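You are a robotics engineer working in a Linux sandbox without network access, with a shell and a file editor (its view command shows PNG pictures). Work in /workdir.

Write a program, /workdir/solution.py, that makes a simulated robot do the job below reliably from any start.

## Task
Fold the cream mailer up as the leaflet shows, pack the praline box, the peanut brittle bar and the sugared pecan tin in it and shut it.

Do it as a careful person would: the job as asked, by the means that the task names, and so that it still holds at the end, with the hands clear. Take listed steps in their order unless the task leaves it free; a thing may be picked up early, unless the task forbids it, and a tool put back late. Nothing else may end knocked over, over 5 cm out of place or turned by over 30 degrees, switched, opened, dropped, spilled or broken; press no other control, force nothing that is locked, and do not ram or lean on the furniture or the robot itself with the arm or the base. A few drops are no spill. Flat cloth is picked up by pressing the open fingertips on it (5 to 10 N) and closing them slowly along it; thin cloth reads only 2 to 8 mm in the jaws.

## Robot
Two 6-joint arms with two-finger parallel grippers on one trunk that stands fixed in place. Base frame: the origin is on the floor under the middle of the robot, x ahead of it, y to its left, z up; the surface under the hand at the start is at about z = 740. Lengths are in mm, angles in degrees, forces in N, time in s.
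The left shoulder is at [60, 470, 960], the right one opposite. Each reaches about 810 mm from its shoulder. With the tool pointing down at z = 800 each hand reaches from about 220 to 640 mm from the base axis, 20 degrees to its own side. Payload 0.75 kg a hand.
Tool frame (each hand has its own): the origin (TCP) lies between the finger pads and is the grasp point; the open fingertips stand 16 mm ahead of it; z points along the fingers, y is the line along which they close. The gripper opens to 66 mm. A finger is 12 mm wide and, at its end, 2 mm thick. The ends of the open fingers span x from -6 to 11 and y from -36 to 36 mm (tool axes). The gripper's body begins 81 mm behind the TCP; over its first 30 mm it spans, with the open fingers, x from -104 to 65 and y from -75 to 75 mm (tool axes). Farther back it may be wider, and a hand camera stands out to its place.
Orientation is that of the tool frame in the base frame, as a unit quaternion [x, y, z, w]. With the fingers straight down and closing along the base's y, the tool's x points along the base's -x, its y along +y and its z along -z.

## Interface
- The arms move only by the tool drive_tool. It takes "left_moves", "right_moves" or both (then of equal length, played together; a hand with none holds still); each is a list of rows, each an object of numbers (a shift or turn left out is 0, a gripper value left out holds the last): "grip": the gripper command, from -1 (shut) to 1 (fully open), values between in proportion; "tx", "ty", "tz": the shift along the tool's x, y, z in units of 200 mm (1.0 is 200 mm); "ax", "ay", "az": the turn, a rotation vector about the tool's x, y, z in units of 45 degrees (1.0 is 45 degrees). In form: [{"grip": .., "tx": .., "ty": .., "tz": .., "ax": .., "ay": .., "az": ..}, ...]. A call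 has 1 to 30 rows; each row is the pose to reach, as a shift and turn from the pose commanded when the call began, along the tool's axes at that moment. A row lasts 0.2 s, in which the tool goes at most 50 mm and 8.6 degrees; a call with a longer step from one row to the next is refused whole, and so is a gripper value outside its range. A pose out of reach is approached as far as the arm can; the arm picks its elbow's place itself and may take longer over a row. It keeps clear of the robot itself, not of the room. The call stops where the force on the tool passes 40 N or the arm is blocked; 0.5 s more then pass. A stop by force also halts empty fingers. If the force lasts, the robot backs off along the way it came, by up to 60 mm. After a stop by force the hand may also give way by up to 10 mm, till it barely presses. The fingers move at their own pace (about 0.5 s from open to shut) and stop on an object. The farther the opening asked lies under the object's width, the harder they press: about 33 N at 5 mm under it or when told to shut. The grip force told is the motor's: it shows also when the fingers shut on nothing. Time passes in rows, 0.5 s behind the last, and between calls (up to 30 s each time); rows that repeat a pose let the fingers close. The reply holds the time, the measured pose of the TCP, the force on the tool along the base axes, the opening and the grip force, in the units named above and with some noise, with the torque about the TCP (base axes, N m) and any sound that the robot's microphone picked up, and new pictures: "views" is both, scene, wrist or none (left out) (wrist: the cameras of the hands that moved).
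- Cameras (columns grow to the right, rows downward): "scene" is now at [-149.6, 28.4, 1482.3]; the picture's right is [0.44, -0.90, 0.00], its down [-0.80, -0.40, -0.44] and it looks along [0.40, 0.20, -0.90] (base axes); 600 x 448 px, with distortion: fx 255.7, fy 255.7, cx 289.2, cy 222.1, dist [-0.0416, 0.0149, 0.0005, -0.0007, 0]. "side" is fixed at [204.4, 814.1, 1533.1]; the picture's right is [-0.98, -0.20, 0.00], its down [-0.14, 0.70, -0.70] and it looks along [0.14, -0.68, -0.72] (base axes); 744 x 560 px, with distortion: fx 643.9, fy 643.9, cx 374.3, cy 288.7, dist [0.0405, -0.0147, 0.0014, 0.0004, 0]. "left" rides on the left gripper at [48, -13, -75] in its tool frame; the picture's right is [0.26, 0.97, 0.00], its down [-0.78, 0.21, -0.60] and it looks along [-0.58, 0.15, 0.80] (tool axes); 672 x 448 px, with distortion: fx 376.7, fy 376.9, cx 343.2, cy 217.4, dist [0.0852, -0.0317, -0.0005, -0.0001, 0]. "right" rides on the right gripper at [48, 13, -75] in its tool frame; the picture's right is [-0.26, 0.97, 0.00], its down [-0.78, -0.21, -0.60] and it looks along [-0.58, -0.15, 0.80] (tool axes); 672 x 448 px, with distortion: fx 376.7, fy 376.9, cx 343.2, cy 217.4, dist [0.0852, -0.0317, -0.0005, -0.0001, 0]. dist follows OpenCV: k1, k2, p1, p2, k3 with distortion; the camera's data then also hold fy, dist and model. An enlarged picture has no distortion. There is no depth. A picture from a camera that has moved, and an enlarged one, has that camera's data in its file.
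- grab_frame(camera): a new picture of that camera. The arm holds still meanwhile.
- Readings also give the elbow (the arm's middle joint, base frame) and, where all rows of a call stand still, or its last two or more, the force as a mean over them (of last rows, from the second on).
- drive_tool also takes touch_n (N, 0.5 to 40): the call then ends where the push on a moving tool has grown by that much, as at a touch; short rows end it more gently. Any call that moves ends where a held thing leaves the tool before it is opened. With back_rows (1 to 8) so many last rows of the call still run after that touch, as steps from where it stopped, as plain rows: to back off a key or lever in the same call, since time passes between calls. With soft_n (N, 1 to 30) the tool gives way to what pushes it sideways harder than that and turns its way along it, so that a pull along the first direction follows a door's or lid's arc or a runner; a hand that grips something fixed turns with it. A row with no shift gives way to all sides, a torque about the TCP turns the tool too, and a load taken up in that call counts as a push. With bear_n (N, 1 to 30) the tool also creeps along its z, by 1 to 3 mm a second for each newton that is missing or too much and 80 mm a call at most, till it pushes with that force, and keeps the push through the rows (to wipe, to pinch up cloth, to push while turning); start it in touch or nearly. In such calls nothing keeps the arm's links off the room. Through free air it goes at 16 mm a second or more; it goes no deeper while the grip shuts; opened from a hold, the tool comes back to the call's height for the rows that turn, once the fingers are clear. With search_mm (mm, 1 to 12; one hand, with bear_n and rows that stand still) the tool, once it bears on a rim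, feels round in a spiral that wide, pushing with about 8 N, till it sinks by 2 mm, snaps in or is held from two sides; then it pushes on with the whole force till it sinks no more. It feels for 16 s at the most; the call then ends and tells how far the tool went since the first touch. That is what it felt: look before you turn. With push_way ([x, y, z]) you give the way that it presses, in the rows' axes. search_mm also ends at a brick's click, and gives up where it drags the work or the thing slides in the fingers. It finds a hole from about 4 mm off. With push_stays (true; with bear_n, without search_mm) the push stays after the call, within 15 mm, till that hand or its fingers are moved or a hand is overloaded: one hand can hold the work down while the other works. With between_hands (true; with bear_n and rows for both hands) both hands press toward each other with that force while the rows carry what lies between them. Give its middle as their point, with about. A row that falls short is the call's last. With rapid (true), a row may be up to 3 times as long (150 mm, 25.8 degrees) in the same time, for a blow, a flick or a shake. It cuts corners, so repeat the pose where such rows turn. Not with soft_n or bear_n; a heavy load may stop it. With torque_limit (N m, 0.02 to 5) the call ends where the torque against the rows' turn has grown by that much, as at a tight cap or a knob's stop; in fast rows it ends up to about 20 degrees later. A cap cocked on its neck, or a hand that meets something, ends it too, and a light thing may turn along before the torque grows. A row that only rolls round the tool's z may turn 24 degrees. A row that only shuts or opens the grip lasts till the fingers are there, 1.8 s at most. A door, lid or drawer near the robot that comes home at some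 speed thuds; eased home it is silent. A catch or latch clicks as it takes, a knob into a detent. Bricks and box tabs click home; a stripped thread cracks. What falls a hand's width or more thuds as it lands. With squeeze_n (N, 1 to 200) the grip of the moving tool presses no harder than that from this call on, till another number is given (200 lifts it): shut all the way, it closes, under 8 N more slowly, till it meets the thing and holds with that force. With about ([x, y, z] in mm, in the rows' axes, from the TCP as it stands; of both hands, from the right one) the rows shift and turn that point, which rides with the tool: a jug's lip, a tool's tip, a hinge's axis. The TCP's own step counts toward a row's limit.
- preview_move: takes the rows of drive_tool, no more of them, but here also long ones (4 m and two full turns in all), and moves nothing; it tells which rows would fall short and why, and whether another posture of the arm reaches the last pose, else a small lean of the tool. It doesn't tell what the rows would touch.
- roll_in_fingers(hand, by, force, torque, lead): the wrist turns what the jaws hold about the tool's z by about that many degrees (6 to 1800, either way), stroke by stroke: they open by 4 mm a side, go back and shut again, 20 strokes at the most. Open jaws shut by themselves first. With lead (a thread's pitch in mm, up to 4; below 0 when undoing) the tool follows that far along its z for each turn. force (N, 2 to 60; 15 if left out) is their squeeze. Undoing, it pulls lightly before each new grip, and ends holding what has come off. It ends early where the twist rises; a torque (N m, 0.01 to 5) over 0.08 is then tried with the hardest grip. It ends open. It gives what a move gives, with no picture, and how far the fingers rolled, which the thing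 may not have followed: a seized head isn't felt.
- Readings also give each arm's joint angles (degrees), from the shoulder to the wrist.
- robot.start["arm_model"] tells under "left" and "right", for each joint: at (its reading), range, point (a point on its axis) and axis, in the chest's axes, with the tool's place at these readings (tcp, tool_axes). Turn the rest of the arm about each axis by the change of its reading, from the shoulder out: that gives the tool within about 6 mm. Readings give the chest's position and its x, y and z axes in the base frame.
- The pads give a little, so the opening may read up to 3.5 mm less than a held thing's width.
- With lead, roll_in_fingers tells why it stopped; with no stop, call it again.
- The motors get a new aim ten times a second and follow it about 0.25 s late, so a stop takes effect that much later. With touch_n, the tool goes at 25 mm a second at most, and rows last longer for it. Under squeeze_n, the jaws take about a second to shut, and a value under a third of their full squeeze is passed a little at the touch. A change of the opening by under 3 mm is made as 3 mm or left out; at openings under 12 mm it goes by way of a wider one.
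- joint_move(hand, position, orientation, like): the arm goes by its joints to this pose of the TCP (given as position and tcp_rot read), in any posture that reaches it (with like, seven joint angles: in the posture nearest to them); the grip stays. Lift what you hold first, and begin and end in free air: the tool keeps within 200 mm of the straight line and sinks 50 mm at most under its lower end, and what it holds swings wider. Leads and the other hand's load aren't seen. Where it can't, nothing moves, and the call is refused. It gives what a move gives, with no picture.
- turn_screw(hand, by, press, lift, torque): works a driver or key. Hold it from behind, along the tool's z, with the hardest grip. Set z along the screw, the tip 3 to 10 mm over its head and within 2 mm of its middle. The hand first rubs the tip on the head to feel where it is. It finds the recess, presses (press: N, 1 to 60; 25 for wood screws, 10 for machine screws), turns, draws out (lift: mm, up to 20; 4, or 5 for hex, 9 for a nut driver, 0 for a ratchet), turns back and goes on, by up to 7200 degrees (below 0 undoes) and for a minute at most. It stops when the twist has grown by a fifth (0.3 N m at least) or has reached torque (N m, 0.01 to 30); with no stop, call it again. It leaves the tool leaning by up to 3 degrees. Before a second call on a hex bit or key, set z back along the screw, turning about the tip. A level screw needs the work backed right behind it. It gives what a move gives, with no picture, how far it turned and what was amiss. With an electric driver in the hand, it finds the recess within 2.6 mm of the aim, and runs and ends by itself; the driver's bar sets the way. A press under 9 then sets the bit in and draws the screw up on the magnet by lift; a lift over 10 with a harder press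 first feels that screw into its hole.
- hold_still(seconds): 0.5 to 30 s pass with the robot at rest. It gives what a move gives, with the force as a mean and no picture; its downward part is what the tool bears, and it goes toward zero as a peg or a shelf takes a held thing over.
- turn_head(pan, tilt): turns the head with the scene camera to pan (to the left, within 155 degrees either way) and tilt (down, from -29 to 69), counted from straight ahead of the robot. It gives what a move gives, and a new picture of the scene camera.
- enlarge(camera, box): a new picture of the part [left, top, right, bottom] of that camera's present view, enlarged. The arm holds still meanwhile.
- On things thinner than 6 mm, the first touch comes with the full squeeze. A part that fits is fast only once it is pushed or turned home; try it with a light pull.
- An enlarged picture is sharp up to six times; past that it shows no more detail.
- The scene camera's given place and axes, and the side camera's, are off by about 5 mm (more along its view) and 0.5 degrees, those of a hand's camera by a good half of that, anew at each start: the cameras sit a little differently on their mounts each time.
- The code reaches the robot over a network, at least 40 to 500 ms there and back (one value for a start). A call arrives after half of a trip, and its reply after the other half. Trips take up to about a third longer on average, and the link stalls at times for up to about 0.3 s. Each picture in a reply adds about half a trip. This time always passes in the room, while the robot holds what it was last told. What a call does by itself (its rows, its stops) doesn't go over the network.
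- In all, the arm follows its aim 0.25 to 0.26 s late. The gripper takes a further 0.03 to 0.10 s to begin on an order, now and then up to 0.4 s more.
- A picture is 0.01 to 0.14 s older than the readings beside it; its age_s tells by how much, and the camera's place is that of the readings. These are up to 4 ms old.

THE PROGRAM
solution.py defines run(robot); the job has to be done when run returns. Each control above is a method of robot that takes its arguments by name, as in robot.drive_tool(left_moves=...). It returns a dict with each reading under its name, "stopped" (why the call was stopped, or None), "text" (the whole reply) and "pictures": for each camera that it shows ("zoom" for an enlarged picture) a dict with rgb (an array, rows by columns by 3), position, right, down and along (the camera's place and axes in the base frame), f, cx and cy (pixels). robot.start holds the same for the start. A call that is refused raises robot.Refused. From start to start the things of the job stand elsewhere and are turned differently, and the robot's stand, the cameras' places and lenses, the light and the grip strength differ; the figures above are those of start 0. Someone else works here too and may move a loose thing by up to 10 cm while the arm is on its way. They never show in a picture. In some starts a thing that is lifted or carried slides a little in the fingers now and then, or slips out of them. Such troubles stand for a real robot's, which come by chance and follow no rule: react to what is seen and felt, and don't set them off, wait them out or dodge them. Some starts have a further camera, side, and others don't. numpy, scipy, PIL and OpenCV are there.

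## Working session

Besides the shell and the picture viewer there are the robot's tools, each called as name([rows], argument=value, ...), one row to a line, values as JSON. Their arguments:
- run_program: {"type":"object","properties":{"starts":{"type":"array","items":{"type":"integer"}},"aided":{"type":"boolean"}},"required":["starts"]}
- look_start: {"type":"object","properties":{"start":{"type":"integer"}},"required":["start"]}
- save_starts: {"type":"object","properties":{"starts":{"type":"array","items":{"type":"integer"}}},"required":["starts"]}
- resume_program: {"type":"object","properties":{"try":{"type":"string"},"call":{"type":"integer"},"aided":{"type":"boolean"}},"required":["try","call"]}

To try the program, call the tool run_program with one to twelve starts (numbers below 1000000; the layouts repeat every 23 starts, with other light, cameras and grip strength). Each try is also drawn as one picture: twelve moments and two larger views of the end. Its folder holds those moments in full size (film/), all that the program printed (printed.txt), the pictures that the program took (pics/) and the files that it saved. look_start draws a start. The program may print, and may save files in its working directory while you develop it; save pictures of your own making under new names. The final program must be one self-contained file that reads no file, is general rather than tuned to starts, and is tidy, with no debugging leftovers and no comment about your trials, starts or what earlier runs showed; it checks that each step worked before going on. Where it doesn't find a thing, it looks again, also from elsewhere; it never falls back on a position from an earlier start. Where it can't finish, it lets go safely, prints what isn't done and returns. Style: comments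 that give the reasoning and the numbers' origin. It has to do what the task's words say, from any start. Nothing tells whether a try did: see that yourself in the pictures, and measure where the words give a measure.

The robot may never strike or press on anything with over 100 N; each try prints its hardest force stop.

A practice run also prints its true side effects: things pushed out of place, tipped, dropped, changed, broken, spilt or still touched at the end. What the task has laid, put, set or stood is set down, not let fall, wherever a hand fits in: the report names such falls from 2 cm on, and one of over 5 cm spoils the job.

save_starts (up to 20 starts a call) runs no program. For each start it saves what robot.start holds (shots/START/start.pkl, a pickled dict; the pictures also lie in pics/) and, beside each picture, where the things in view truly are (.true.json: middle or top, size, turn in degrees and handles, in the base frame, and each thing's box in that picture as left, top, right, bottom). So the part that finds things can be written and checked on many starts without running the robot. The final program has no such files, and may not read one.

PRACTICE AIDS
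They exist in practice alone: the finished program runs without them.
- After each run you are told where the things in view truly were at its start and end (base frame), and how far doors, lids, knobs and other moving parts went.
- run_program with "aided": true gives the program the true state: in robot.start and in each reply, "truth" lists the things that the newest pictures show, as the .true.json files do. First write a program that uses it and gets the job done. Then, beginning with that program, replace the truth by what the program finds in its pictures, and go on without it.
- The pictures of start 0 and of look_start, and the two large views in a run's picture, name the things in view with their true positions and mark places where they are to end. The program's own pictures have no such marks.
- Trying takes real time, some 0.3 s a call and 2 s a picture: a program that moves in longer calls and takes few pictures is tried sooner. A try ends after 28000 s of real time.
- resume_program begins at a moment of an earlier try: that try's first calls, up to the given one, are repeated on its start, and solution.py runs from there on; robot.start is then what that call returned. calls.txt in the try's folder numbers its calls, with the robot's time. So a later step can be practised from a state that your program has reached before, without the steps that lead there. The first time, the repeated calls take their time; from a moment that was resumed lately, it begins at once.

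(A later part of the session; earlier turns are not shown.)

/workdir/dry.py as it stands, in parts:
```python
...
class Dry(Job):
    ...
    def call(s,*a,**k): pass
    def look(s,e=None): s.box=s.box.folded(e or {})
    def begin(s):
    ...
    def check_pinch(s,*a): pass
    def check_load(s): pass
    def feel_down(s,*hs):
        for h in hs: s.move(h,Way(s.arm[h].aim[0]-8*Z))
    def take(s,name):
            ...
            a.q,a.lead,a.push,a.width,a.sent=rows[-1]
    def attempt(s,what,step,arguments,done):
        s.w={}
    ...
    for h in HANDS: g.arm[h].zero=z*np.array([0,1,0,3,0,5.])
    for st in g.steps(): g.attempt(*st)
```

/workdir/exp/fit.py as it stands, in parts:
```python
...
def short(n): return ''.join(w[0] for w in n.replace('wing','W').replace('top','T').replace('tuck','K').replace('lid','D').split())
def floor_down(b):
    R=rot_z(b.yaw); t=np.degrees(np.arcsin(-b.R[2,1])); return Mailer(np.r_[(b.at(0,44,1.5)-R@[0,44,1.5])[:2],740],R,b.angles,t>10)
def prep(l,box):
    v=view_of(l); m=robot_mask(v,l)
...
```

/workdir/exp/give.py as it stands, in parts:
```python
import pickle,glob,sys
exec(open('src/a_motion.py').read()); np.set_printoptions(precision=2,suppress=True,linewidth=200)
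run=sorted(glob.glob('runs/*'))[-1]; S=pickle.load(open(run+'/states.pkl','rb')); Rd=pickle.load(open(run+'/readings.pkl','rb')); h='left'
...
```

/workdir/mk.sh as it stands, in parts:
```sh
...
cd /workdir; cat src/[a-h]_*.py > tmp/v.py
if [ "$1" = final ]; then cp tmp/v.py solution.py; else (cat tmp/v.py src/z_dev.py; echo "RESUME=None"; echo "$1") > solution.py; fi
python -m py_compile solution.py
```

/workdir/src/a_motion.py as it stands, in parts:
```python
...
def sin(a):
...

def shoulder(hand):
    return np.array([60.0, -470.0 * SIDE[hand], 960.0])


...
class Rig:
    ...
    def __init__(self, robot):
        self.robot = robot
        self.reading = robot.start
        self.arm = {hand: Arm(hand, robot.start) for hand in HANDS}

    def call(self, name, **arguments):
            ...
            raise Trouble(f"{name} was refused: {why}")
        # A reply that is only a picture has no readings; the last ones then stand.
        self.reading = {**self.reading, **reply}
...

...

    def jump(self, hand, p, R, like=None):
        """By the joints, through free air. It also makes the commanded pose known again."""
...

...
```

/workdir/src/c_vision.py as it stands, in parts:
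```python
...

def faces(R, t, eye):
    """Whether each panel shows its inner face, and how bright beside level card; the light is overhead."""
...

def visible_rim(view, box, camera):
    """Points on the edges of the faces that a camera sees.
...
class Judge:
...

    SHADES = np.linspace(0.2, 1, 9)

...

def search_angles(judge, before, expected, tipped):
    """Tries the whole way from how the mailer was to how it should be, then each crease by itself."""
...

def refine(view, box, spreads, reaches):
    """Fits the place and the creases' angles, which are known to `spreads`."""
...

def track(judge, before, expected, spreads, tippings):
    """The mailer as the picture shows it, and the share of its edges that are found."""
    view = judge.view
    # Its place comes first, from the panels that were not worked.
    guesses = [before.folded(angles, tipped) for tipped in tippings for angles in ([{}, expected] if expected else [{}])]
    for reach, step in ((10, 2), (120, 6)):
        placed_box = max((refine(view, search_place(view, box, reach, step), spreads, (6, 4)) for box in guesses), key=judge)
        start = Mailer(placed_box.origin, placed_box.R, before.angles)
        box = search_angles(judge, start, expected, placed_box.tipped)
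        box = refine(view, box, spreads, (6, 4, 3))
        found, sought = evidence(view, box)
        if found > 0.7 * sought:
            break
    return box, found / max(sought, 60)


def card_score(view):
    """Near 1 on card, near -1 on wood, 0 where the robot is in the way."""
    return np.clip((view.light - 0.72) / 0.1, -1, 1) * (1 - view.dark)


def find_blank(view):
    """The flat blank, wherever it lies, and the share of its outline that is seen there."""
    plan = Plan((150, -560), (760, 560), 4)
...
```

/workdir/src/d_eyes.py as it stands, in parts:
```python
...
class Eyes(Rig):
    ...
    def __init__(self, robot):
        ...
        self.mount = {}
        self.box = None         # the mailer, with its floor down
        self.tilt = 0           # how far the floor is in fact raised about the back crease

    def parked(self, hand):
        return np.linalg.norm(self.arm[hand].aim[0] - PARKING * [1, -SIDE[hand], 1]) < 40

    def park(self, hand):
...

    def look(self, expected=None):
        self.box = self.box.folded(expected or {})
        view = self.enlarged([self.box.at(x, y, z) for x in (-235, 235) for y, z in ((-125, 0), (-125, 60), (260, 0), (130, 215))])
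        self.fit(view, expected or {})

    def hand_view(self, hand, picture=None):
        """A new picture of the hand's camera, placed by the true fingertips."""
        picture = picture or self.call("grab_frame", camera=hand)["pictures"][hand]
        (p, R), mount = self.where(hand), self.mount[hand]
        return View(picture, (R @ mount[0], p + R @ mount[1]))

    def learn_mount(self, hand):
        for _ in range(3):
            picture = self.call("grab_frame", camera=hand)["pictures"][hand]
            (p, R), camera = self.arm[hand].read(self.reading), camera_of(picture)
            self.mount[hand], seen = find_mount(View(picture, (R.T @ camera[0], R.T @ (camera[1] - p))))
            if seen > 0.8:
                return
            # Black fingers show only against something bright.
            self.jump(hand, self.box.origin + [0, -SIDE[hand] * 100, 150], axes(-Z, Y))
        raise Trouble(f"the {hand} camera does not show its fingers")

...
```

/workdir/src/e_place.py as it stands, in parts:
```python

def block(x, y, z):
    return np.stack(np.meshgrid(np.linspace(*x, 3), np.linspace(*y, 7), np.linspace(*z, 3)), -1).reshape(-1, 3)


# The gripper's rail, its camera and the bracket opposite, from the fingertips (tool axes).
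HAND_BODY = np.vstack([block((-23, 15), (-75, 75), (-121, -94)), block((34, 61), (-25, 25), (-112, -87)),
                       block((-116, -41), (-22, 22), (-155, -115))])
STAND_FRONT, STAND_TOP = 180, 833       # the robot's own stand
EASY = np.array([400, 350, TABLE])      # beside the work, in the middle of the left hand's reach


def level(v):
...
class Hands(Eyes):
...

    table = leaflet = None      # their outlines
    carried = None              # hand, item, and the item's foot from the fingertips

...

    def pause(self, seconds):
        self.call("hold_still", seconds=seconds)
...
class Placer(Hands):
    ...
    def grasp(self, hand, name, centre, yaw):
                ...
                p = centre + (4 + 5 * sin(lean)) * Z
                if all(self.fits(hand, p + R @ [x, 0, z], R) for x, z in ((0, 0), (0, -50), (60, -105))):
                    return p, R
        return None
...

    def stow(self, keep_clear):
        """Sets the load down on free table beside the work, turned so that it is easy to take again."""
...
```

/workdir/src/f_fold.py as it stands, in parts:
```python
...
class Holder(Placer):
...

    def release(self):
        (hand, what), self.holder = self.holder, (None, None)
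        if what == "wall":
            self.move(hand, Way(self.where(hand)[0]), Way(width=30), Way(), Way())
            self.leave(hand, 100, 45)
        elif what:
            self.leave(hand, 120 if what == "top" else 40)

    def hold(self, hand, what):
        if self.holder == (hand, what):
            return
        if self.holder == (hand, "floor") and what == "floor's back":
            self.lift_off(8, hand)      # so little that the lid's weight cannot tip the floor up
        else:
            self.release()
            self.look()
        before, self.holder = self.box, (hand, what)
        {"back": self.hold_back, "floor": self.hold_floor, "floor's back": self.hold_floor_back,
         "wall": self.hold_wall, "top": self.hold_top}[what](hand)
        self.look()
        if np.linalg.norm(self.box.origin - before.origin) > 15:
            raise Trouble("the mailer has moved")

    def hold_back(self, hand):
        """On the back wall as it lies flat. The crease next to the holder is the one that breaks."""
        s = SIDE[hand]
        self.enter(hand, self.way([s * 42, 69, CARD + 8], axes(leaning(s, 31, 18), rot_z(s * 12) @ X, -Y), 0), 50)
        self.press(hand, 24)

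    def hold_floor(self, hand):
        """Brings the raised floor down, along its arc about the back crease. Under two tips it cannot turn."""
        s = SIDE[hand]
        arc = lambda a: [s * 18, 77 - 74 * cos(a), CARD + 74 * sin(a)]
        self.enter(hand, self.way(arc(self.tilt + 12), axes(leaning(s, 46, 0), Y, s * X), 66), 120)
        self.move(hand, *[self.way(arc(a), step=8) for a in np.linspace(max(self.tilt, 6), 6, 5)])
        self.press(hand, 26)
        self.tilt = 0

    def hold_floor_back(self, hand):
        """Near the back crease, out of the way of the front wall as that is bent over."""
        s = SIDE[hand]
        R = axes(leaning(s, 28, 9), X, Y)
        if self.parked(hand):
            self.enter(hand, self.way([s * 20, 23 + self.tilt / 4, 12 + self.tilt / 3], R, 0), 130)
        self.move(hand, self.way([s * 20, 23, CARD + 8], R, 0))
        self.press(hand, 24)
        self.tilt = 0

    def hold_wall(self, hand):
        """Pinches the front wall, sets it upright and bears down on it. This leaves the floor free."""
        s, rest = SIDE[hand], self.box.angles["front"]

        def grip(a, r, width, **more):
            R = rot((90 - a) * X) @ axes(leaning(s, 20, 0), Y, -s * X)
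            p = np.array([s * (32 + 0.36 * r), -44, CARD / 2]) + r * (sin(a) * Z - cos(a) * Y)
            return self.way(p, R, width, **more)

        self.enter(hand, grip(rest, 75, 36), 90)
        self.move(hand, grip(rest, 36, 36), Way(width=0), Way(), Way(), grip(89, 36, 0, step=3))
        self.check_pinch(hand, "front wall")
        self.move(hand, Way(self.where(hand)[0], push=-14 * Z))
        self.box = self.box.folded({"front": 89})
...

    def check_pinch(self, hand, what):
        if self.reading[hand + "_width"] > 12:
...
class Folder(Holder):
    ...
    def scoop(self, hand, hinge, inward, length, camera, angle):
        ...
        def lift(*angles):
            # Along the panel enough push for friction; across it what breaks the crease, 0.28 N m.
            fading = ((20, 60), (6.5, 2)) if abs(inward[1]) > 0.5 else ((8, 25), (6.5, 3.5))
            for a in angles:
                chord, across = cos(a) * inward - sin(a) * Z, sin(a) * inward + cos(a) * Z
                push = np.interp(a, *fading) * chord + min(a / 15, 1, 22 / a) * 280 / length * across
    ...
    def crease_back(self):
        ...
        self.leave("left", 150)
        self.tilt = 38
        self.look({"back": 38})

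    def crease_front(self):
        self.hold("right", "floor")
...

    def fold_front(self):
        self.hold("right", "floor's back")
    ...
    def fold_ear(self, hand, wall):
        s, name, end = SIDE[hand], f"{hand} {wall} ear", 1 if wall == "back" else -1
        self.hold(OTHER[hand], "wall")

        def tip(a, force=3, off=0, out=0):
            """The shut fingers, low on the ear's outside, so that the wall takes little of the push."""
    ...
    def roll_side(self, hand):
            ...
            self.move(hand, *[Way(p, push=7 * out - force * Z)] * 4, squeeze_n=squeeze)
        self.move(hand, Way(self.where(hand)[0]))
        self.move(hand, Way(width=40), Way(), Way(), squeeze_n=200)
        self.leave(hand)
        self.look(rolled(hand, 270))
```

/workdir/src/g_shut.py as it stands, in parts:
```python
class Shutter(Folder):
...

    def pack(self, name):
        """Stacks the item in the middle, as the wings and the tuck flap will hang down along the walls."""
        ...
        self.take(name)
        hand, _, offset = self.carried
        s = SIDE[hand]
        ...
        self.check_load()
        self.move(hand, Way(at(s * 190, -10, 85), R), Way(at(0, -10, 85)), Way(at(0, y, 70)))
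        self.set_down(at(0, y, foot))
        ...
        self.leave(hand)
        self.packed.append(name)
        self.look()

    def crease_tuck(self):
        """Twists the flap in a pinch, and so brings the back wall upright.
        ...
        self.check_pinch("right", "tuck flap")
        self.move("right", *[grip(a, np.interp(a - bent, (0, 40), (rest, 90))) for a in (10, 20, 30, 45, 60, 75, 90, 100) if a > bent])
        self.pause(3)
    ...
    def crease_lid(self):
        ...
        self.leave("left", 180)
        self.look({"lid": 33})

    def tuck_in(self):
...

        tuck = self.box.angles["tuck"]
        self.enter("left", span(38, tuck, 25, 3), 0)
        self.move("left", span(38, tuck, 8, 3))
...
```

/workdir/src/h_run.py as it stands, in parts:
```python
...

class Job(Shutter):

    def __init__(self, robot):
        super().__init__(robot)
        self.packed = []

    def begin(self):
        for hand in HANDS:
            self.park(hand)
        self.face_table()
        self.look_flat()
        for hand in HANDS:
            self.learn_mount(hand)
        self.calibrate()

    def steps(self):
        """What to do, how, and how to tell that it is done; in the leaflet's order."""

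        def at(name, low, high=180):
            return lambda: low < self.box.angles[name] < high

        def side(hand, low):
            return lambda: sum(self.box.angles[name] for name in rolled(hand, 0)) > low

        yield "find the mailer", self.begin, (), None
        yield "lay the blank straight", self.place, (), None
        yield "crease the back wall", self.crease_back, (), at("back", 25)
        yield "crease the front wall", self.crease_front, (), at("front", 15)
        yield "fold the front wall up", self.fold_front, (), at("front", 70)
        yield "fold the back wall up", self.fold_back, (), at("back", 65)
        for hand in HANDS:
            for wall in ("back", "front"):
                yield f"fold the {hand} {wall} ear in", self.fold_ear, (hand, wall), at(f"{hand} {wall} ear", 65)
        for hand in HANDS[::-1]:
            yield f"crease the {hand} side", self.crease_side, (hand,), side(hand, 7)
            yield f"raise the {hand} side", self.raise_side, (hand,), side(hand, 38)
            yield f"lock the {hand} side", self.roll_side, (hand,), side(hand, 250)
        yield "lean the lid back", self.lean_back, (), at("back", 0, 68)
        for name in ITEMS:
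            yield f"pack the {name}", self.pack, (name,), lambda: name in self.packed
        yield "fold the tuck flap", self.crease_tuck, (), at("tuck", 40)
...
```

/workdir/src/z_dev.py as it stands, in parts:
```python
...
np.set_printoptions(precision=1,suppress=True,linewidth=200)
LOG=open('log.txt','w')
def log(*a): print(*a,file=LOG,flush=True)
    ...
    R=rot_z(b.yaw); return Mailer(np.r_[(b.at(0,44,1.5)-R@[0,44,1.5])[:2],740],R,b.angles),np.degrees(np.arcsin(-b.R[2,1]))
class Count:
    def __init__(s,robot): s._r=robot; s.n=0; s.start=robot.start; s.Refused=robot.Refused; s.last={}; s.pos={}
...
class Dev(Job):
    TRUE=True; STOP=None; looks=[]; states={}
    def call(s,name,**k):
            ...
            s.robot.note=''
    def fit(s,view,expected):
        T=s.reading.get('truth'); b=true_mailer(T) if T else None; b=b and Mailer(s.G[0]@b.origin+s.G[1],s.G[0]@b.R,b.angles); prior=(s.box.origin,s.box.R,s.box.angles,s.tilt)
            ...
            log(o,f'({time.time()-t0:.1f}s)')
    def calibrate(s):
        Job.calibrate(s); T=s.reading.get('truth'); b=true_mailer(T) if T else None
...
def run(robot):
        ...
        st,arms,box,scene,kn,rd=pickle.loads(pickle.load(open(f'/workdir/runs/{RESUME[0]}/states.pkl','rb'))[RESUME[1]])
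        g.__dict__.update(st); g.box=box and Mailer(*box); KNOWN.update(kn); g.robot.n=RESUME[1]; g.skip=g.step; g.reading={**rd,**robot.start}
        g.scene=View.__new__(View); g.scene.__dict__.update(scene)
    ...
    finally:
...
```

```bash
cd /workdir
python - <<'E'
import re
def sub(f,*pairs):
    s=open(f).read()
    for a,b in pairs:
        if isinstance(a,tuple):
            i=s.index(a[0]); j=s.index(a[1],i) if a[1] else len(s); s=s[:i]+b+s[j:]
        else:
            assert a in s,a; s=s.replace(a,b)
    open(f,'w').write(s)
open('exp/sub.py','w').write('''def sub(f,*pairs):
    f='/workdir/src/'+f; s=open(f).read()
    for a,b in pairs:
        if isinstance(a,tuple):
            i=s.index(a[0]); j=s.index(a[1],i) if a[1] else len(s); s=s[:i]+b+s[j:]
        else:
            assert a in s,a; s=s.replace(a,b)
    open(f,'w').write(s)
''')
sub('src/a_motion.py',
('''def shoulder(hand):''','''def block(x, y, z):
    return np.stack(np.meshgrid(np.linspace(*x, 3), np.linspace(*y, 7), np.linspace(*z, 3)), -1).reshape(-1, 3)


# The gripper's rail, its camera and the bracket opposite, and the open fingers; from the fingertips.
HAND_BODY = np.vstack([block((-23, 15), (-75, 75), (-121, -94)), block((34, 61), (-25, 25), (-112, -87)),
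                       block((-116, -41), (-22, 22), (-155, -115))])
FINGERS = np.vstack([block((-6, 6), (-35, 35), (-6, 0)), block((-20, 15), (-52, 52), (-70, -35))])


def shoulder(hand):'''),
('''        self.reading = robot.start
''','''        self.reading = robot.start
        self.clicks = 0
'''),
('''        # A reply that is only a picture''','''        self.clicks += bool(re.search(r"heard:.*click", reply["text"]))
        # A reply that is only a picture'''),
('''    def jump(self, hand''','''    def bodies(self, hand):
        """Points whose hulls hold the hand and the forearm."""
        p, R = self.where(hand)
        elbow, wrist = chain(hand, inverse(hand, p, R))[2][2:4]
        cube = block((-45, 45), (-45, 45), (-45, 45))
        return np.vstack([np.vstack([HAND_BODY, FINGERS]) @ R.T + p, wrist + cube]), np.vstack([wrist + cube, elbow + cube])

    def jump(self, hand'''))
sub('src/c_vision.py',
(('def faces(','def visible_rim'),'''def faces(box, R, t, eye):
    """Whether each panel shows its inner face, and how bright it is beside level card."""
    inner = ((eye - t) * R[:, :, 2]).sum(1) > CARD / 2
    # The light is overhead, so the bent tuck flap shades all that is under it.
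    shade = np.interp(np.where(inner, 1, -1) * R[:, 2, 2], (-0.1, 0.05, 0.4, 0.8), (0.2, 0.5, 0.75, 1))
    return inner, shade * np.where(inner, np.interp(box.angles["tuck"] + box.angles["lid"], (20, 50, 90), (1, 0.45, 0.2)), 1)


'''),
('faces(R, t, eye)','faces(box, R, t, eye)'),
('SHADES = np.linspace(0.2, 1, 9)','SHADES = np.linspace(0.1, 1, 10)'),
(('def search_angles','def refine'),'''def search_angles(judge, box, likely):
    """Tries each of these creases through its whole range; on equal evidence the likely angle wins."""
    for name, angle in likely.items():
        # The lid stops on the front wall, the tuck flap on the wings.
        tried = [box.angles[name], *range(-6, {"lid": 94, "tuck": 118}.get(name, 146), 3)]
        box = max((box.folded({name: a}, box.tipped) for a in tried),
                  key=lambda box: judge(box) - min(abs(box.angles[name] - angle) / 20, 1.5))
    return box


'''),
(('def track(','def card_score'),'''def track(judge, before, expected, spreads, tippings):
    """The mailer as the picture shows it, and the share of its edges that are found.

    It is sought near its last place with only the expected creases changed; where that
    leaves edges unexplained, with all loose creases changed, and then farther away.
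    """
    view, found = judge.view, []
    loose = {name: expected.get(name, before.angles[name]) for name in CREASES if spreads[name]}
    ways = [{name: before.angles[name] + u * (a - before.angles[name]) for name, a in expected.items()}
            for u in np.linspace(0, 1, 11 if expected else 1)]
    for reach, step, likely in ((10, 2, expected), (10, 2, loose), (120, 6, loose)):
        guesses = [before.folded(angles, tipped) for tipped in tippings for angles in ways[::10]]
        box = max((refine(view, search_place(view, box, reach, step), spreads, (6, 4)) for box in guesses), key=judge)
        box = max([box] + [box.folded(angles, box.tipped) for angles in ways], key=judge)
        found.append(refine(view, search_angles(judge, box, likely), spreads, (6, 4, 3)))
        box = max(found, key=judge)
        seen, sought = evidence(view, box)
        if seen > (0.7 if likely is loose else 0.85) * sought:
            break
    return box, seen / max(sought, 45)


'''))
sub('src/d_eyes.py',
(('        self.box = None ','    def parked'),'''        self.box = None
        self.locked = {}        # creases that can no longer move
        self.packed = []
        self.table = self.leaflet = None        # their outlines

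'''),
(('    def look(self','    def hand_view'),'''    def look(self, expected=None):
        """Measures the mailer anew. `expected` gives the creases that were worked, and their likely angles."""
        expected = expected or {}
        view = self.enlarged([self.box.at(x, y, z) for x in (-235, 235) for y, z in ((-125, 0), (-125, 60), (260, 0), (130, 215))])
        arms = view.covered(*self.bodies("left"), *self.bodies("right"))
        hidden = cv2.dilate(arms, np.ones((15, 15))) & view.dark
        for name in self.packed:
            inside = view.covered(block((-80, 80), (-40, 40), (CARD, 55)) @ self.box.R.T + self.box.origin)
            hidden |= inside & cv2.morphologyEx(np.uint8(colour_score(view, *ITEMS[name][2:]) > 0.9), cv2.MORPH_OPEN, np.ones((3, 3)))
        view.ignore(hidden)
        # An unbroken crease stays flat. A broken one moves a little whenever the mailer is handled.
        box = self.box.folded({name: 0 for name, a in self.box.angles.items() if abs(a) < 3}).folded(self.locked)
        spreads = {name: 0 if name in self.locked else 8 if name in expected else 3 if a else 1.5 for name, a in box.angles.items()}
        can_tip = 10 < expected.get("back", box.angles["back"]) and box.angles["back"] < 60 and not self.locked
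        box, seen = track(Judge(view, self.leaflet), box, expected, spreads, (False, True) if can_tip else (False,))
        if seen < 0.6:
            raise Trouble("the mailer is not to be made out")
        self.box = box
        return view

'''))
sub('src/e_place.py',(('\n\ndef block(','STAND_FRONT, STAND_TOP'),'\n\n'),
('''    table = leaflet = None      # their outlines
''',''),
('''    def pause(self''','''    def mailer_gap(self, p, R):
        """The room between a hand at this pose and the mailer's edges."""
        edges = placed(self.box, RIM[0], np.c_[RIM[1], np.zeros(len(RIM[1]))])
        return np.linalg.norm((np.vstack([HAND_BODY, FINGERS]) @ R.T + p)[:, None] - edges[::2], axis=2).min()

    def pause(self'''))
sub('src/f_fold.py',
(('    def release(self):','    def hold_back'),'''    def release(self):
        (hand, what), self.holder = self.holder, (None, None)
        if what == "wall":
            self.move(hand, Way(self.where(hand)[0]), Way(width=30), Way(), Way())
            self.leave(hand, 100, 45)
        elif what:
            self.leave(hand, 120 if what == "top" else 40)

    def hold(self, hand, what):
        if self.holder == (hand, what):
            return
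        self.release()
        self.look()
        if what == "floor" and self.box.tipped:
            return self.bring_down()
        before, self.holder = self.box, (hand, what)
        {"back": self.hold_back, "floor": self.hold_floor, "wall": self.hold_wall, "top": self.hold_top}[what](hand)
        self.look({"front": 89} if what == "wall" else None)
        if np.linalg.norm(self.box.origin - before.origin) > 20:
            raise Trouble("the mailer has moved")

    def bring_down(self):
        """Lowers the raised floor by the front wall, held upright; the table thus breaks that wall's crease."""
        self.hold("left", "wall")
        self.hold_floor("right")
        self.release()
        self.holder = ("right", "floor")
        self.look({"front": max(self.box.angles["front"] * 0.55, 45)})

'''),
(('    def hold_floor(self, hand):','    def check_pinch'),'''    def hold_floor(self, hand):
        """Near the back crease, out of the way of the front wall as that is bent over."""
        s = SIDE[hand]
        self.enter(hand, self.way([s * 20, 23, CARD + 8], axes(leaning(s, 28, 9), X, Y), 0), 130)
        self.press(hand, 24)

    def hold_wall(self, hand):
        """Pinches the front wall, sets it upright and bears down on it. This leaves the floor free."""
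        s, tilt = SIDE[hand], self.box.tilt
        rest = tilt + self.box.angles["front"]

        def grip(a, tilt, r=36, width=None, force=0):
            """The wall at `a` to the table. Flatter than 55 the hand would come near the robot's stand."""
            R = rot((90 - max(a, 55)) * X) @ axes(leaning(s, 20, 0), Y, -s * X)
            hinge = np.array([s * (32 + 0.36 * r), 44 - 88 * cos(tilt), CARD / 2 + 88 * sin(tilt)])
            return self.way(hinge + r * (sin(a) * Z - cos(a) * Y), R, width, -force * Z, step=8)

        self.enter(hand, grip(rest, tilt, 75, 40), 90 + tilt)
        self.move(hand, grip(rest, tilt), Way(width=0), Way(), Way())
        self.check_pinch(hand, "front wall")
        self.move(hand, *[grip(rest + u * (89 - rest), (1 - u) * tilt, force=4 * u) for u in np.linspace(0.2, 1, 5)])
        self.move(hand, Way(self.where(hand)[0], push=-14 * Z))
        self.box = self.box.folded({"front": 89})

    def hold_top(self, hand):
        """Two tips on a locked side wall's outer ridge, which takes a firm push and is clear of the lid."""
        s = SIDE[hand]
        self.enter(hand, self.way([s * 92, -15, WALL_TOP + 8], axes(leaning(s, 25, 0), Y, -s * X), 44), 100)
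        self.feel_down(hand)
        self.move(hand, Way(self.where(hand)[0], push=-26 * Z - 2 * s * self.box.R[:, 0]))

'''),
(('            fading = ((20, 60)','            for a in angles:\n                chord'),'''            fading = ((20, 60), (6.5, 2)) if abs(inward[1]) > 0.5 else ((8, 25), (6.5, 3.5))
'''),
('''        self.tilt = 38
        self.look({"back": 38})''','''        self.look({"back": 40})'''),
(('    def crease_front','    def fold_front'),''),
('''"floor's back"''','"floor"'),
('128.7','129'),
('''        self.hold(OTHER[hand], "wall")
        rest = sum(self.box.angles[f"{hand} {name}"] for name in ("outer", "top", "inner"))
''','''        self.hold(OTHER[hand], "wall")
        rest, clicks = sum(self.box.angles[name] for name in rolled(hand, 0)), self.clicks
'''),
(('''        self.move(hand, Way(self.where(hand)[0]))
        self.move(hand, Way(width=40)''',None),'''        self.move(hand, Way(self.where(hand)[0]))
        x, y, _ = self.box.local(self.where(hand)[0])
        self.move(hand, Way(width=30), Way(), Way(), squeeze_n=200)
        # The tab's barb snaps through only under a push on the inner wall's ridge, 5 mm in from the pinch.
        for inward, force in ((5, 14), (6.5, 22), (4, 28)):
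            if self.clicks > clicks:
                break
            ridge = [x - SIDE[hand] * inward, y, WALL_TOP + 9]
            self.move(hand, self.way([x, y, WALL_TOP + 12]), self.way(ridge, width=0), Way(), Way())
            self.press(hand, force)
            self.lift_off(8, hand)
        self.leave(hand)
        self.look(rolled(hand, 270))
        if sum(self.box.angles[name] for name in rolled(hand, 0)) > 250 and self.box.angles[hand + " outer"] > 84:
            self.locked.update({"front": 89, hand + " front ear": 90, hand + " back ear": 90,
                                hand + " outer": 90, hand + " top": 82, hand + " inner": 98})
'''))
sub('src/g_shut.py',
(('        self.release()\n        self.take(name)','        hand, _, offset'),'''        self.release()
        if self.inside(name):
            return
        self.take(name)
'''),
('''    def pack(self, name):''','''    def inside(self, name):
        """Looks whether the item lies in the box, on those packed before."""
        view, z = self.look(), TABLE + CARD + ITEM_HEIGHT * len(self.packed)
        centre, _, fit = find_item(view, name, self.box.origin - 130, self.box.origin + 130, z)
        if fit > 0.35 and (abs(self.box.local(centre)[:2]) < (65, 35)).all():
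            self.packed.append(name)
        return name in self.packed

    def pack(self, name):'''),
('''        self.packed.append(name)
        self.look()

    def crease_tuck''','''        self.inside(name)

    def crease_tuck'''),
('at(s * 190, -10, 85), R), Way(at(0, -10, 85))','at(s * 175, -10, 78), R), Way(at(0, -10, 78))'),
('(rest, 90))) for a in','(rest, 92))) for a in'),
(('        tuck = self.box.angles["tuck"]\n        self.enter("left", span',None),'''        lid, tuck = self.box.angles["lid"], self.box.angles["tuck"]
        if lid > 56 and self.box.local(self.box.on("tuck", 0, 247, 0))[1] > -46:
            self.enter("left", push(lid - 4, up=15, force=0), 140)       # the flap is in already
        else:
            self.enter("left", span(38, tuck, 25, 3), 0)
            self.move("left", span(38, tuck, 8, 3))
            # The flap stops on the wings at 115; its edge then passes 10 mm behind the front wall.
            for stage in ([span(40, tuck, 0, 3, 0, 1), span(41, max(tuck, 68), 0, 3, 0, 3), span(42, 80, 0, 3, 0, 4)],
                          [span(42, 92, 0, 3, 0, 5), span(42, 104, 0, 2, 0, 6), span(43, 116, 0, 0, 1, 7)],
                          [span(50, 116, 0, 0, 2.5, 7), span(56, 116, 0, 0, 3, 7), span(62, 115, 0, 0, 3, 7)]):
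                self.move("left", *stage, Way(push=stage[-1].push))
            self.move("left", push(62, 46), push(62, 56), push(64))
        for a in (72, 82, 93):
            self.move("left", push(a - 5), push(a))
            if self.where("left")[0][2] - self.arm["left"].aim[0][2] > 9:
                break       # something is in the lid's way, and is not to be forced
        else:
            self.pause(10)
        self.move("left", push(a - 7, force=0), push(a - 7, up=40, force=0))
        self.leave("left", 130)
        self.look({"lid": 90, "tuck": 90})
'''),
('''        self.look({"lid": 33})''','''        self.locked["back"] = 90     # its ears are now caught in the side walls
        self.look({"lid": 33})'''))
sub('src/h_run.py',(('class Job(',None),'''class Job(Shutter):

    def begin(self):
        for hand in HANDS:
            self.park(hand)
        self.face_table()
        self.look_flat()
        for hand in HANDS:
            self.learn_mount(hand)
        self.calibrate()

    def stages(self):
        """Lists of steps in the leaflet's order: what to do, how, and how to tell that it is done."""

        def past(name, angle):
            return lambda: self.box.angles[name] > angle

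        def side(hand, angle):
            return lambda: sum(self.box.angles[name] for name in rolled(hand, 0)) > angle

        def wing(hand, angle):
            return lambda: self.box.angles[hand + " wing"] > angle or self.box.angles["lid"] > 20

        yield [("find the mailer", self.begin, (), None)]
        yield [("lay the blank straight", self.place, (), None)]
        yield [("crease the back wall", self.crease_back, (), past("back", 25)),
               ("crease the front wall", self.bring_down, (), past("front", 25)),
               ("fold the front wall up", self.fold_front, (), past("front", 70)),
               ("fold the back wall up", self.fold_back, (), past("back", 65))]
        yield [(f"fold the {hand} {wall} ear in", self.fold_ear, (hand, wall), past(f"{hand} {wall} ear", 65))
               for hand in HANDS for wall in ("back", "front")]
        for hand in HANDS[::-1]:
            yield [(f"crease the {hand} side", self.crease_side, (hand,), side(hand, 7)),
                   (f"raise the {hand} side", self.raise_side, (hand,), side(hand, 38)),
                   (f"lock the {hand} side", self.roll_side, (hand,), lambda: hand + " inner" in self.locked)]
        for name in ITEMS:
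            yield [("lean the lid back", self.lean_back, (), lambda: self.box.angles["back"] < 68),
                   (f"pack the {name}", self.pack, (name,), lambda: name in self.packed)]
        yield [("fold the tuck flap", self.crease_tuck, (), past("tuck", 40))]
        for hand in HANDS[::-1]:
            yield [(f"crease the {hand} wing", self.crease_wing, (hand,), wing(hand, 15)),
                   (f"fold the {hand} wing", self.fold_wing, (hand,), wing(hand, 92))]
        yield [("crease the lid", self.crease_lid, (), past("lid", 20)),
               ("shut the lid", self.tuck_in, (), past("lid", 85)),
               ("let go", self.let_go, (), lambda: all(map(self.parked, HANDS)))]

    def let_go(self):
        self.release()
        for hand in HANDS:
            self.park(hand)
        self.look({"lid": 90})

    def complete(self, steps):
        """Goes on with the first of the steps that is not done, so one that comes undone is repeated."""
        tries, ended = dict.fromkeys((step[0] for step in steps), 0), set()
        while True:
            left = [step for step in steps if not (step[3]() if step[3] else step[0] in ended)]
            if not left:
                return
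            what, action, arguments, _ = left[0]
            tries[what] += 1
            if tries[what] > 4:
                raise Trouble(f"could not {what}")
            try:
                self.attempt(what, action, arguments)
                ended.add(what)
            except Trouble as trouble:
                print(f"Trying to {what}: {trouble}")
                self.retreat()
                if left[0][3]:
                    self.look({name: a for name, a in self.box.angles.items() if name not in self.locked})

    def attempt(self, what, action, arguments):
        action(*arguments)

    def retreat(self):
        """Sets down what is carried, lets go and parks both hands, the holder last."""
        if self.carried:
            self.put_down()
        for hand in HANDS:
            if hand != self.holder[0] and not self.parked(hand):
                self.move(hand, Way(self.where(hand)[0], width=min(self.reading[hand + "_width"] + 20, 66)), Way(), squeeze_n=200)
                self.leave(hand, 110, 40)
        self.release()

    def work(self):
        try:
            for steps in self.stages():
                self.complete(steps)
            print("The mailer is folded, packed and shut.")
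        except Trouble as trouble:
            print(f"Not done: {trouble}")
            self.retreat()


def run(robot):
    Job(robot).work()
'''))
sub('src/e_place.py',('''    def stow(self''','''    def put_down(self):
        """Gives up carrying: the load, if it is still there, is set on the table beside the mailer."""
        hand, name, offset = self.carried
        if abs(self.reading[hand + "_width"] - ITEMS[name][1] + 1) <= 5:
            p, R = self.where(hand)
            x, y, _ = self.box.local(p + R @ offset)
            if abs(x) < 170 and abs(y) < 80 and self.locked:
                self.move(hand, Way(self.box.at(x, y, 78) - R @ offset), Way(self.box.at(SIDE[hand] * 210, y, 78) - R @ offset))
            p = self.arm[hand].aim[0]
            self.set_down(np.r_[p[:2], TABLE - (R @ offset)[2]])
        self.carried = None

    def stow(self'''),
('''                if all(self.fits(hand, p + R @ [x, 0, z], R) for x, z in ((0, 0), (0, -50), (60, -105))):
''','''                way = [p + R @ [x, 0, z] for x, z in ((0, 0), (0, -50), (60, -105))]
                if all(self.fits(hand, q, R) and not (self.locked and self.mailer_gap(q, R) < 15) for q in way):
'''))
sub('src/z_dev.py',
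(('def floor_down','class Count'),'''def floor_down(b):
    R=rot_z(b.yaw); return Mailer(np.r_[(b.at(0,44,1.5)-R@[0,44,1.5])[:2],740],R,b.angles,np.degrees(np.arcsin(-b.R[2,1]))>10)
'''),
(('    def fit(s,view','    def calibrate'),'''    def enlarged(s,*a):
        s.view=Job.enlarged(s,*a); return s.view
    def look(s,expected=None):
        prior=s.box; t0=time.process_time(); expected=expected or {}
        try: return Job.look(s,expected)
        finally:
            T=s.reading.get('truth'); b=true_mailer(T) if T else None; b=b and Mailer(s.G[0]@b.origin+s.G[1],s.G[0]@b.R,b.angles); pic=s.reading['pictures']['zoom']
            rec=dict(n=s.robot.n,step=s.step,pic={**pic,'rgb':cv2.imencode('.png',pic['rgb'])[1]},camera=s.view.camera,prior=prior.__dict__,seen=s.box.__dict__,locked=dict(s.locked),expected=expected,holder=s.holder,packed=list(s.packed),leaflet=s.leaflet,
                hands={h:(*s.where(h),s.reading[h+'_width']) for h in HANDS},true=b and (b.origin,b.R,b.angles),truth=T)
            pickle.dump(rec,LOOKS_F); LOOKS_F.flush(); f,n=evidence(s.view,s.box)
            o=f'  #{s.robot.n} SEE q{f/max(n,1):.2f} {s.box.origin[:2]} {s.box.yaw:.1f} '+'tipped '*int(s.box.tipped)+' '.join(f'{short(n)}{v:.0f}' for n,v in s.box.angles.items() if n in expected and len(expected)<5 or abs(v-prior.angles[n])>3)
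            if b:
                c=floor_down(b); o+=f' ERR {(s.box.origin-c.origin)[:2]} {wrap(s.box.yaw-c.yaw):.1f} '+' '.join(f'{short(n)}{v-c.angles[n]:+.0f}' for n,v in s.box.angles.items() if abs(v-c.angles[n])>4 and n not in s.locked)
                if s.TRUE: s.box=c
            log(o,f'({time.process_time()-t0:.0f}s)')
'''),
(('    def attempt(s','def run'),'''    def complete(s,steps):
        s.stage+=1
        if s.stage>=s.first: Job.complete(s,steps)
    def attempt(s,what,step,arguments):
        s.step=what; log(f"== #{s.robot.n} t{s.reading['t']:.0f} {what}")
        st={k:v for k,v in s.__dict__.items() if k not in('robot','reading','arm','box','scene','view','first','count')}
        s.states[s.robot.n]=pickle.dumps((st,{h:a.__dict__ for h,a in s.arm.items()},s.box and s.box.__dict__,getattr(s,'scene',None) and {k:v for k,v in s.scene.__dict__.items() if k not in('rgb','light','dark','tones','clear')},KNOWN,{k:v for k,v in s.reading.items() if k not in('pictures','arm_model')}))
        pickle.dump(s.states,open('states.pkl','wb'))
        if what==s.STOP: raise KeyboardInterrupt
        s.count[what]=s.count.get(what,0)+1
        if s.count[what]>1: print('again:',what,f'#{s.robot.n}')
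        if s.count[what]>s.TRIES: raise KeyboardInterrupt
        try: step(*arguments)
        except Trouble as t: log('TROUBLE',t); raise
    stage=-1; first=0; TRIES=4; count={}
'''),
('TRUE=True; STOP=None; looks=[];','TRUE=False; STOP=None;'),
("LOG=open('log.txt','w')","LOG=open('log.txt','w'); LOOKS_F=open('looks.pkl','wb')"),
('g.box=box and Mailer(*box)','g.box=box and Mailer(**box)'),('g.skip=g.step;','g.first=g.stage; g.stage=-1;'),
("pickle.dump(g.looks,open('looks.pkl','wb')); ",""))
s=open('dry.py').read()
s=s.replace("    def check_load(s): pass\n","    def check_load(s): pass\n    def inside(s,n): s.k=getattr(s,'k',0)+1; s.k%2 or s.packed.append(n)\n")
s=s.replace("    def look(s,e=None): s.box=s.box.folded(e or {})","    def look(s,e=None): s.box=s.box.folded(e or {},s.box.tipped or e=={'back':40})")
s=s.replace("    for st in g.steps(): g.attempt(*st)","    for sts in g.stages():\n        for st in sts: g.attempt(*st)")
open('dry.py','w').write(s)
E
./mk.sh 'Dev.TRIES=2'; python dry.py; python dry.py '[(362,0,-90,615,1),(362,15,-95,615,-1),(395,-15,-85,700,1),(400,15,-96,700,-1)]'
```

```text
373 0 -90 0
    crease the front wall the left arm does not reach [320.  45. 799.], joints [  61.   26.  109.  -24.   18. -191.]
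    fold the front wall up {'stand': 2, 'other': -2} ('dummy', 'dummy', array([-13., -58.,  31.]))
362 0 -90 1
    crease the front wall the left arm does not reach [309.  45. 799.], joints [  63.   25.  111.  -29.   18. -193.]
    fold the front wall up {'stand': -3} 
362 15 -95 -1
    crease the back wall {'stand': -1} 
jump left [301. 251. 890.] [  45.  -15.  151.  -33.    8. -172.]
    crease the front wall the left arm does not reach [313.  64. 799.], joints [  60.   24.  115.  -14.   14. -199.]
    fold the front wall up {'stand': -8} 
395 -15 -85 1
    crease the front wall the left arm does not reach [338.  25. 799.], joints [  62.   29.  102.  -29.   23. -191.]
400 15 -96 -1
jump left [344. 252. 890.] [  36.   -9.  145.   18.    6. -172.]
    crease the front wall the left arm does not reach [347. 244. 890.], joints [  38.   -8.  144.    3.    5. -160.]
    fold the back wall up the left arm does not reach [547.  62. 823.], joints [ 22.  70.  42.  73.  77. 102.]
```

```bash
cd /workdir; cat > exp/q1.py <<'E'
import sys; sys.path.insert(0,'/workdir/tmp')
from v import *
np.set_printoptions(precision=0,suppress=True,linewidth=200)
b=Mailer([368,0,740],rot_z(-90)); s=-1
for cam in (1,-1):
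  for side in (0,10,20,30):
    o=[]
    for a,tilt,r,f in ((41,41,75,60),(41,41,36,60),(70,17,36,70),(89,0,36,89)):
        R=b.R@rot((90-f)*X)@axes(leaning(s,side,0),Y,cam*X); p=b.at(*(np.array([s*(32+.36*r),44-88*cos(tilt),1.5+88*sin(tilt)])+r*(sin(a)*Z-cos(a)*Y)))
        o.append(f"{inverse('left',p,R)[3:]} {Hands.stand_gap(None,p,R):.0f}")
    print(cam,side,*o)
E
python exp/q1.py; cat src/chk.py | head -30
```

```text
1 0 [ -37.   52. -174.] 59 [ -38.   50. -175.] 34 [-25.  49. 172.] 33 [ -1.  58. 149.] 66
1 10 [ -42.   38. -170.] 55 [ -43.   35. -171.] 29 [-24.  34. 171.] 33 [  7.  44. 141.] 66
1 20 [ -52.   24. -162.] 48 [ -55.   21. -162.] 30 [-22.  19. 168.] 33 [ 21.  33. 127.] 66
1 30 [ -87.   11. -130.] 38 [-102.    9. -117.] 29 [  8.   3. 135.] 33 [ 47.  25. 100.] 66
-1 0 [-37.  53.   6.] 59 [-38.  50.   4.] 34 [-24.  50.  -8.] 33 [ -1.  59. -31.] 66
-1 10 [-41.  39.   9.] 56 [-42.  36.   8.] 30 [-24.  35.  -9.] 33 [  7.  45. -38.] 66
-1 20 [-51.  25.  17.] 50 [-53.  22.  17.] 30 [-22.  20. -12.] 33 [ 20.  34. -52.] 66
-1 30 [-81.  11.  45.] 42 [-94.   9.  55.] 31 [  1.   5. -37.] 33 [ 45.  25. -78.] 66
from scipy.spatial import cKDTree
def _box(x,y,z,n=5,m=9): return np.array([[a,b,c] for a in np.linspace(*x,n) for b in np.linspace(*y,m) for c in np.linspace(*z,n)],float)
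_HP={}
def hand_parts(w):
    w=round(w)
    if w in _HP: return _HP[w]
    P={'rail':_box((-19,19),(-75,75),(-106,-79),4,16),'body':_box((-37,28),(-30,30),(-140,-90),4,5),'dummy':_box((-112,-37),(-22,22),(-140,-100),6,4),'wrist':_box((-26,28),(-28,28),(-225,-140),5,4),'cam':_box((38,65),(-25,25),(-97,-72),3,5)}
    P={k:v-TIP for k,v in P.items()}
    for s in (-1,1):
        f=lambda ds:np.array([[a*(5.5+.32*min(d,68)),s*(w/2+(1-c)*.1*d+c*(2+.42*min(d,68))),-d] for d in ds for a in np.linspace(-1,1,5) for c in (0,.5,1)])
        P[f'f{s:+d}']=f(np.arange(24,95,4)); P[f't{s:+d}']=f(np.arange(0,24,3))
    _HP[w]=P; return P
_SDF={}
def _sdf(n):
    if n not in _SDF:
        im=np.zeros((1000,1000),'u1'); cv2.fillPoly(im,[np.round((PANELS[n][3]+500)*8).astype(int)],1,shift=3)
        _SDF[n]=cv2.distanceTransform(1-im,cv2.DIST_L2,5)-cv2.distanceTransform(im,cv2.DIST_L2,5)
    return _SDF[n]
def gaps(h,p,R,w,b=None,other=None,skip=()):
    out={}; F=b.frames() if b is not None else {}
    if other is not None: tree=cKDTree(np.vstack(list(hand_parts(other[2]).values()))@other[1].T+other[0])
    for k,v in hand_parts(w).items():
        P=v@R.T+p
        if k[0]!='t': out[k+'/table']=P[:,2].min()-740
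        out[k+'/stand']=np.maximum(P[:,0]-180,P[:,2]-833).min()-8
        for n,(A,t) in F.items():
            if n in skip or (k[0],n) in skip: continue
            L=(P-t)@A; dz=np.maximum(abs(L[:,2]-1.5)-1.5,0); i=np.clip(np.round(L[:,:2]+500).astype(int),0,999); e=_sdf(n)[i[:,1],i[:,0]]
            d=np.hypot(np.maximum(e,0),dz); j=(e<0)&(dz<4)
            if j.any() and (L[e<0,2].max()>1.5>L[e<0,2].min()): d=np.r_[d,-min(-e[j].min(),L[e<0,2].max(),3-L[e<0,2].min())]
```

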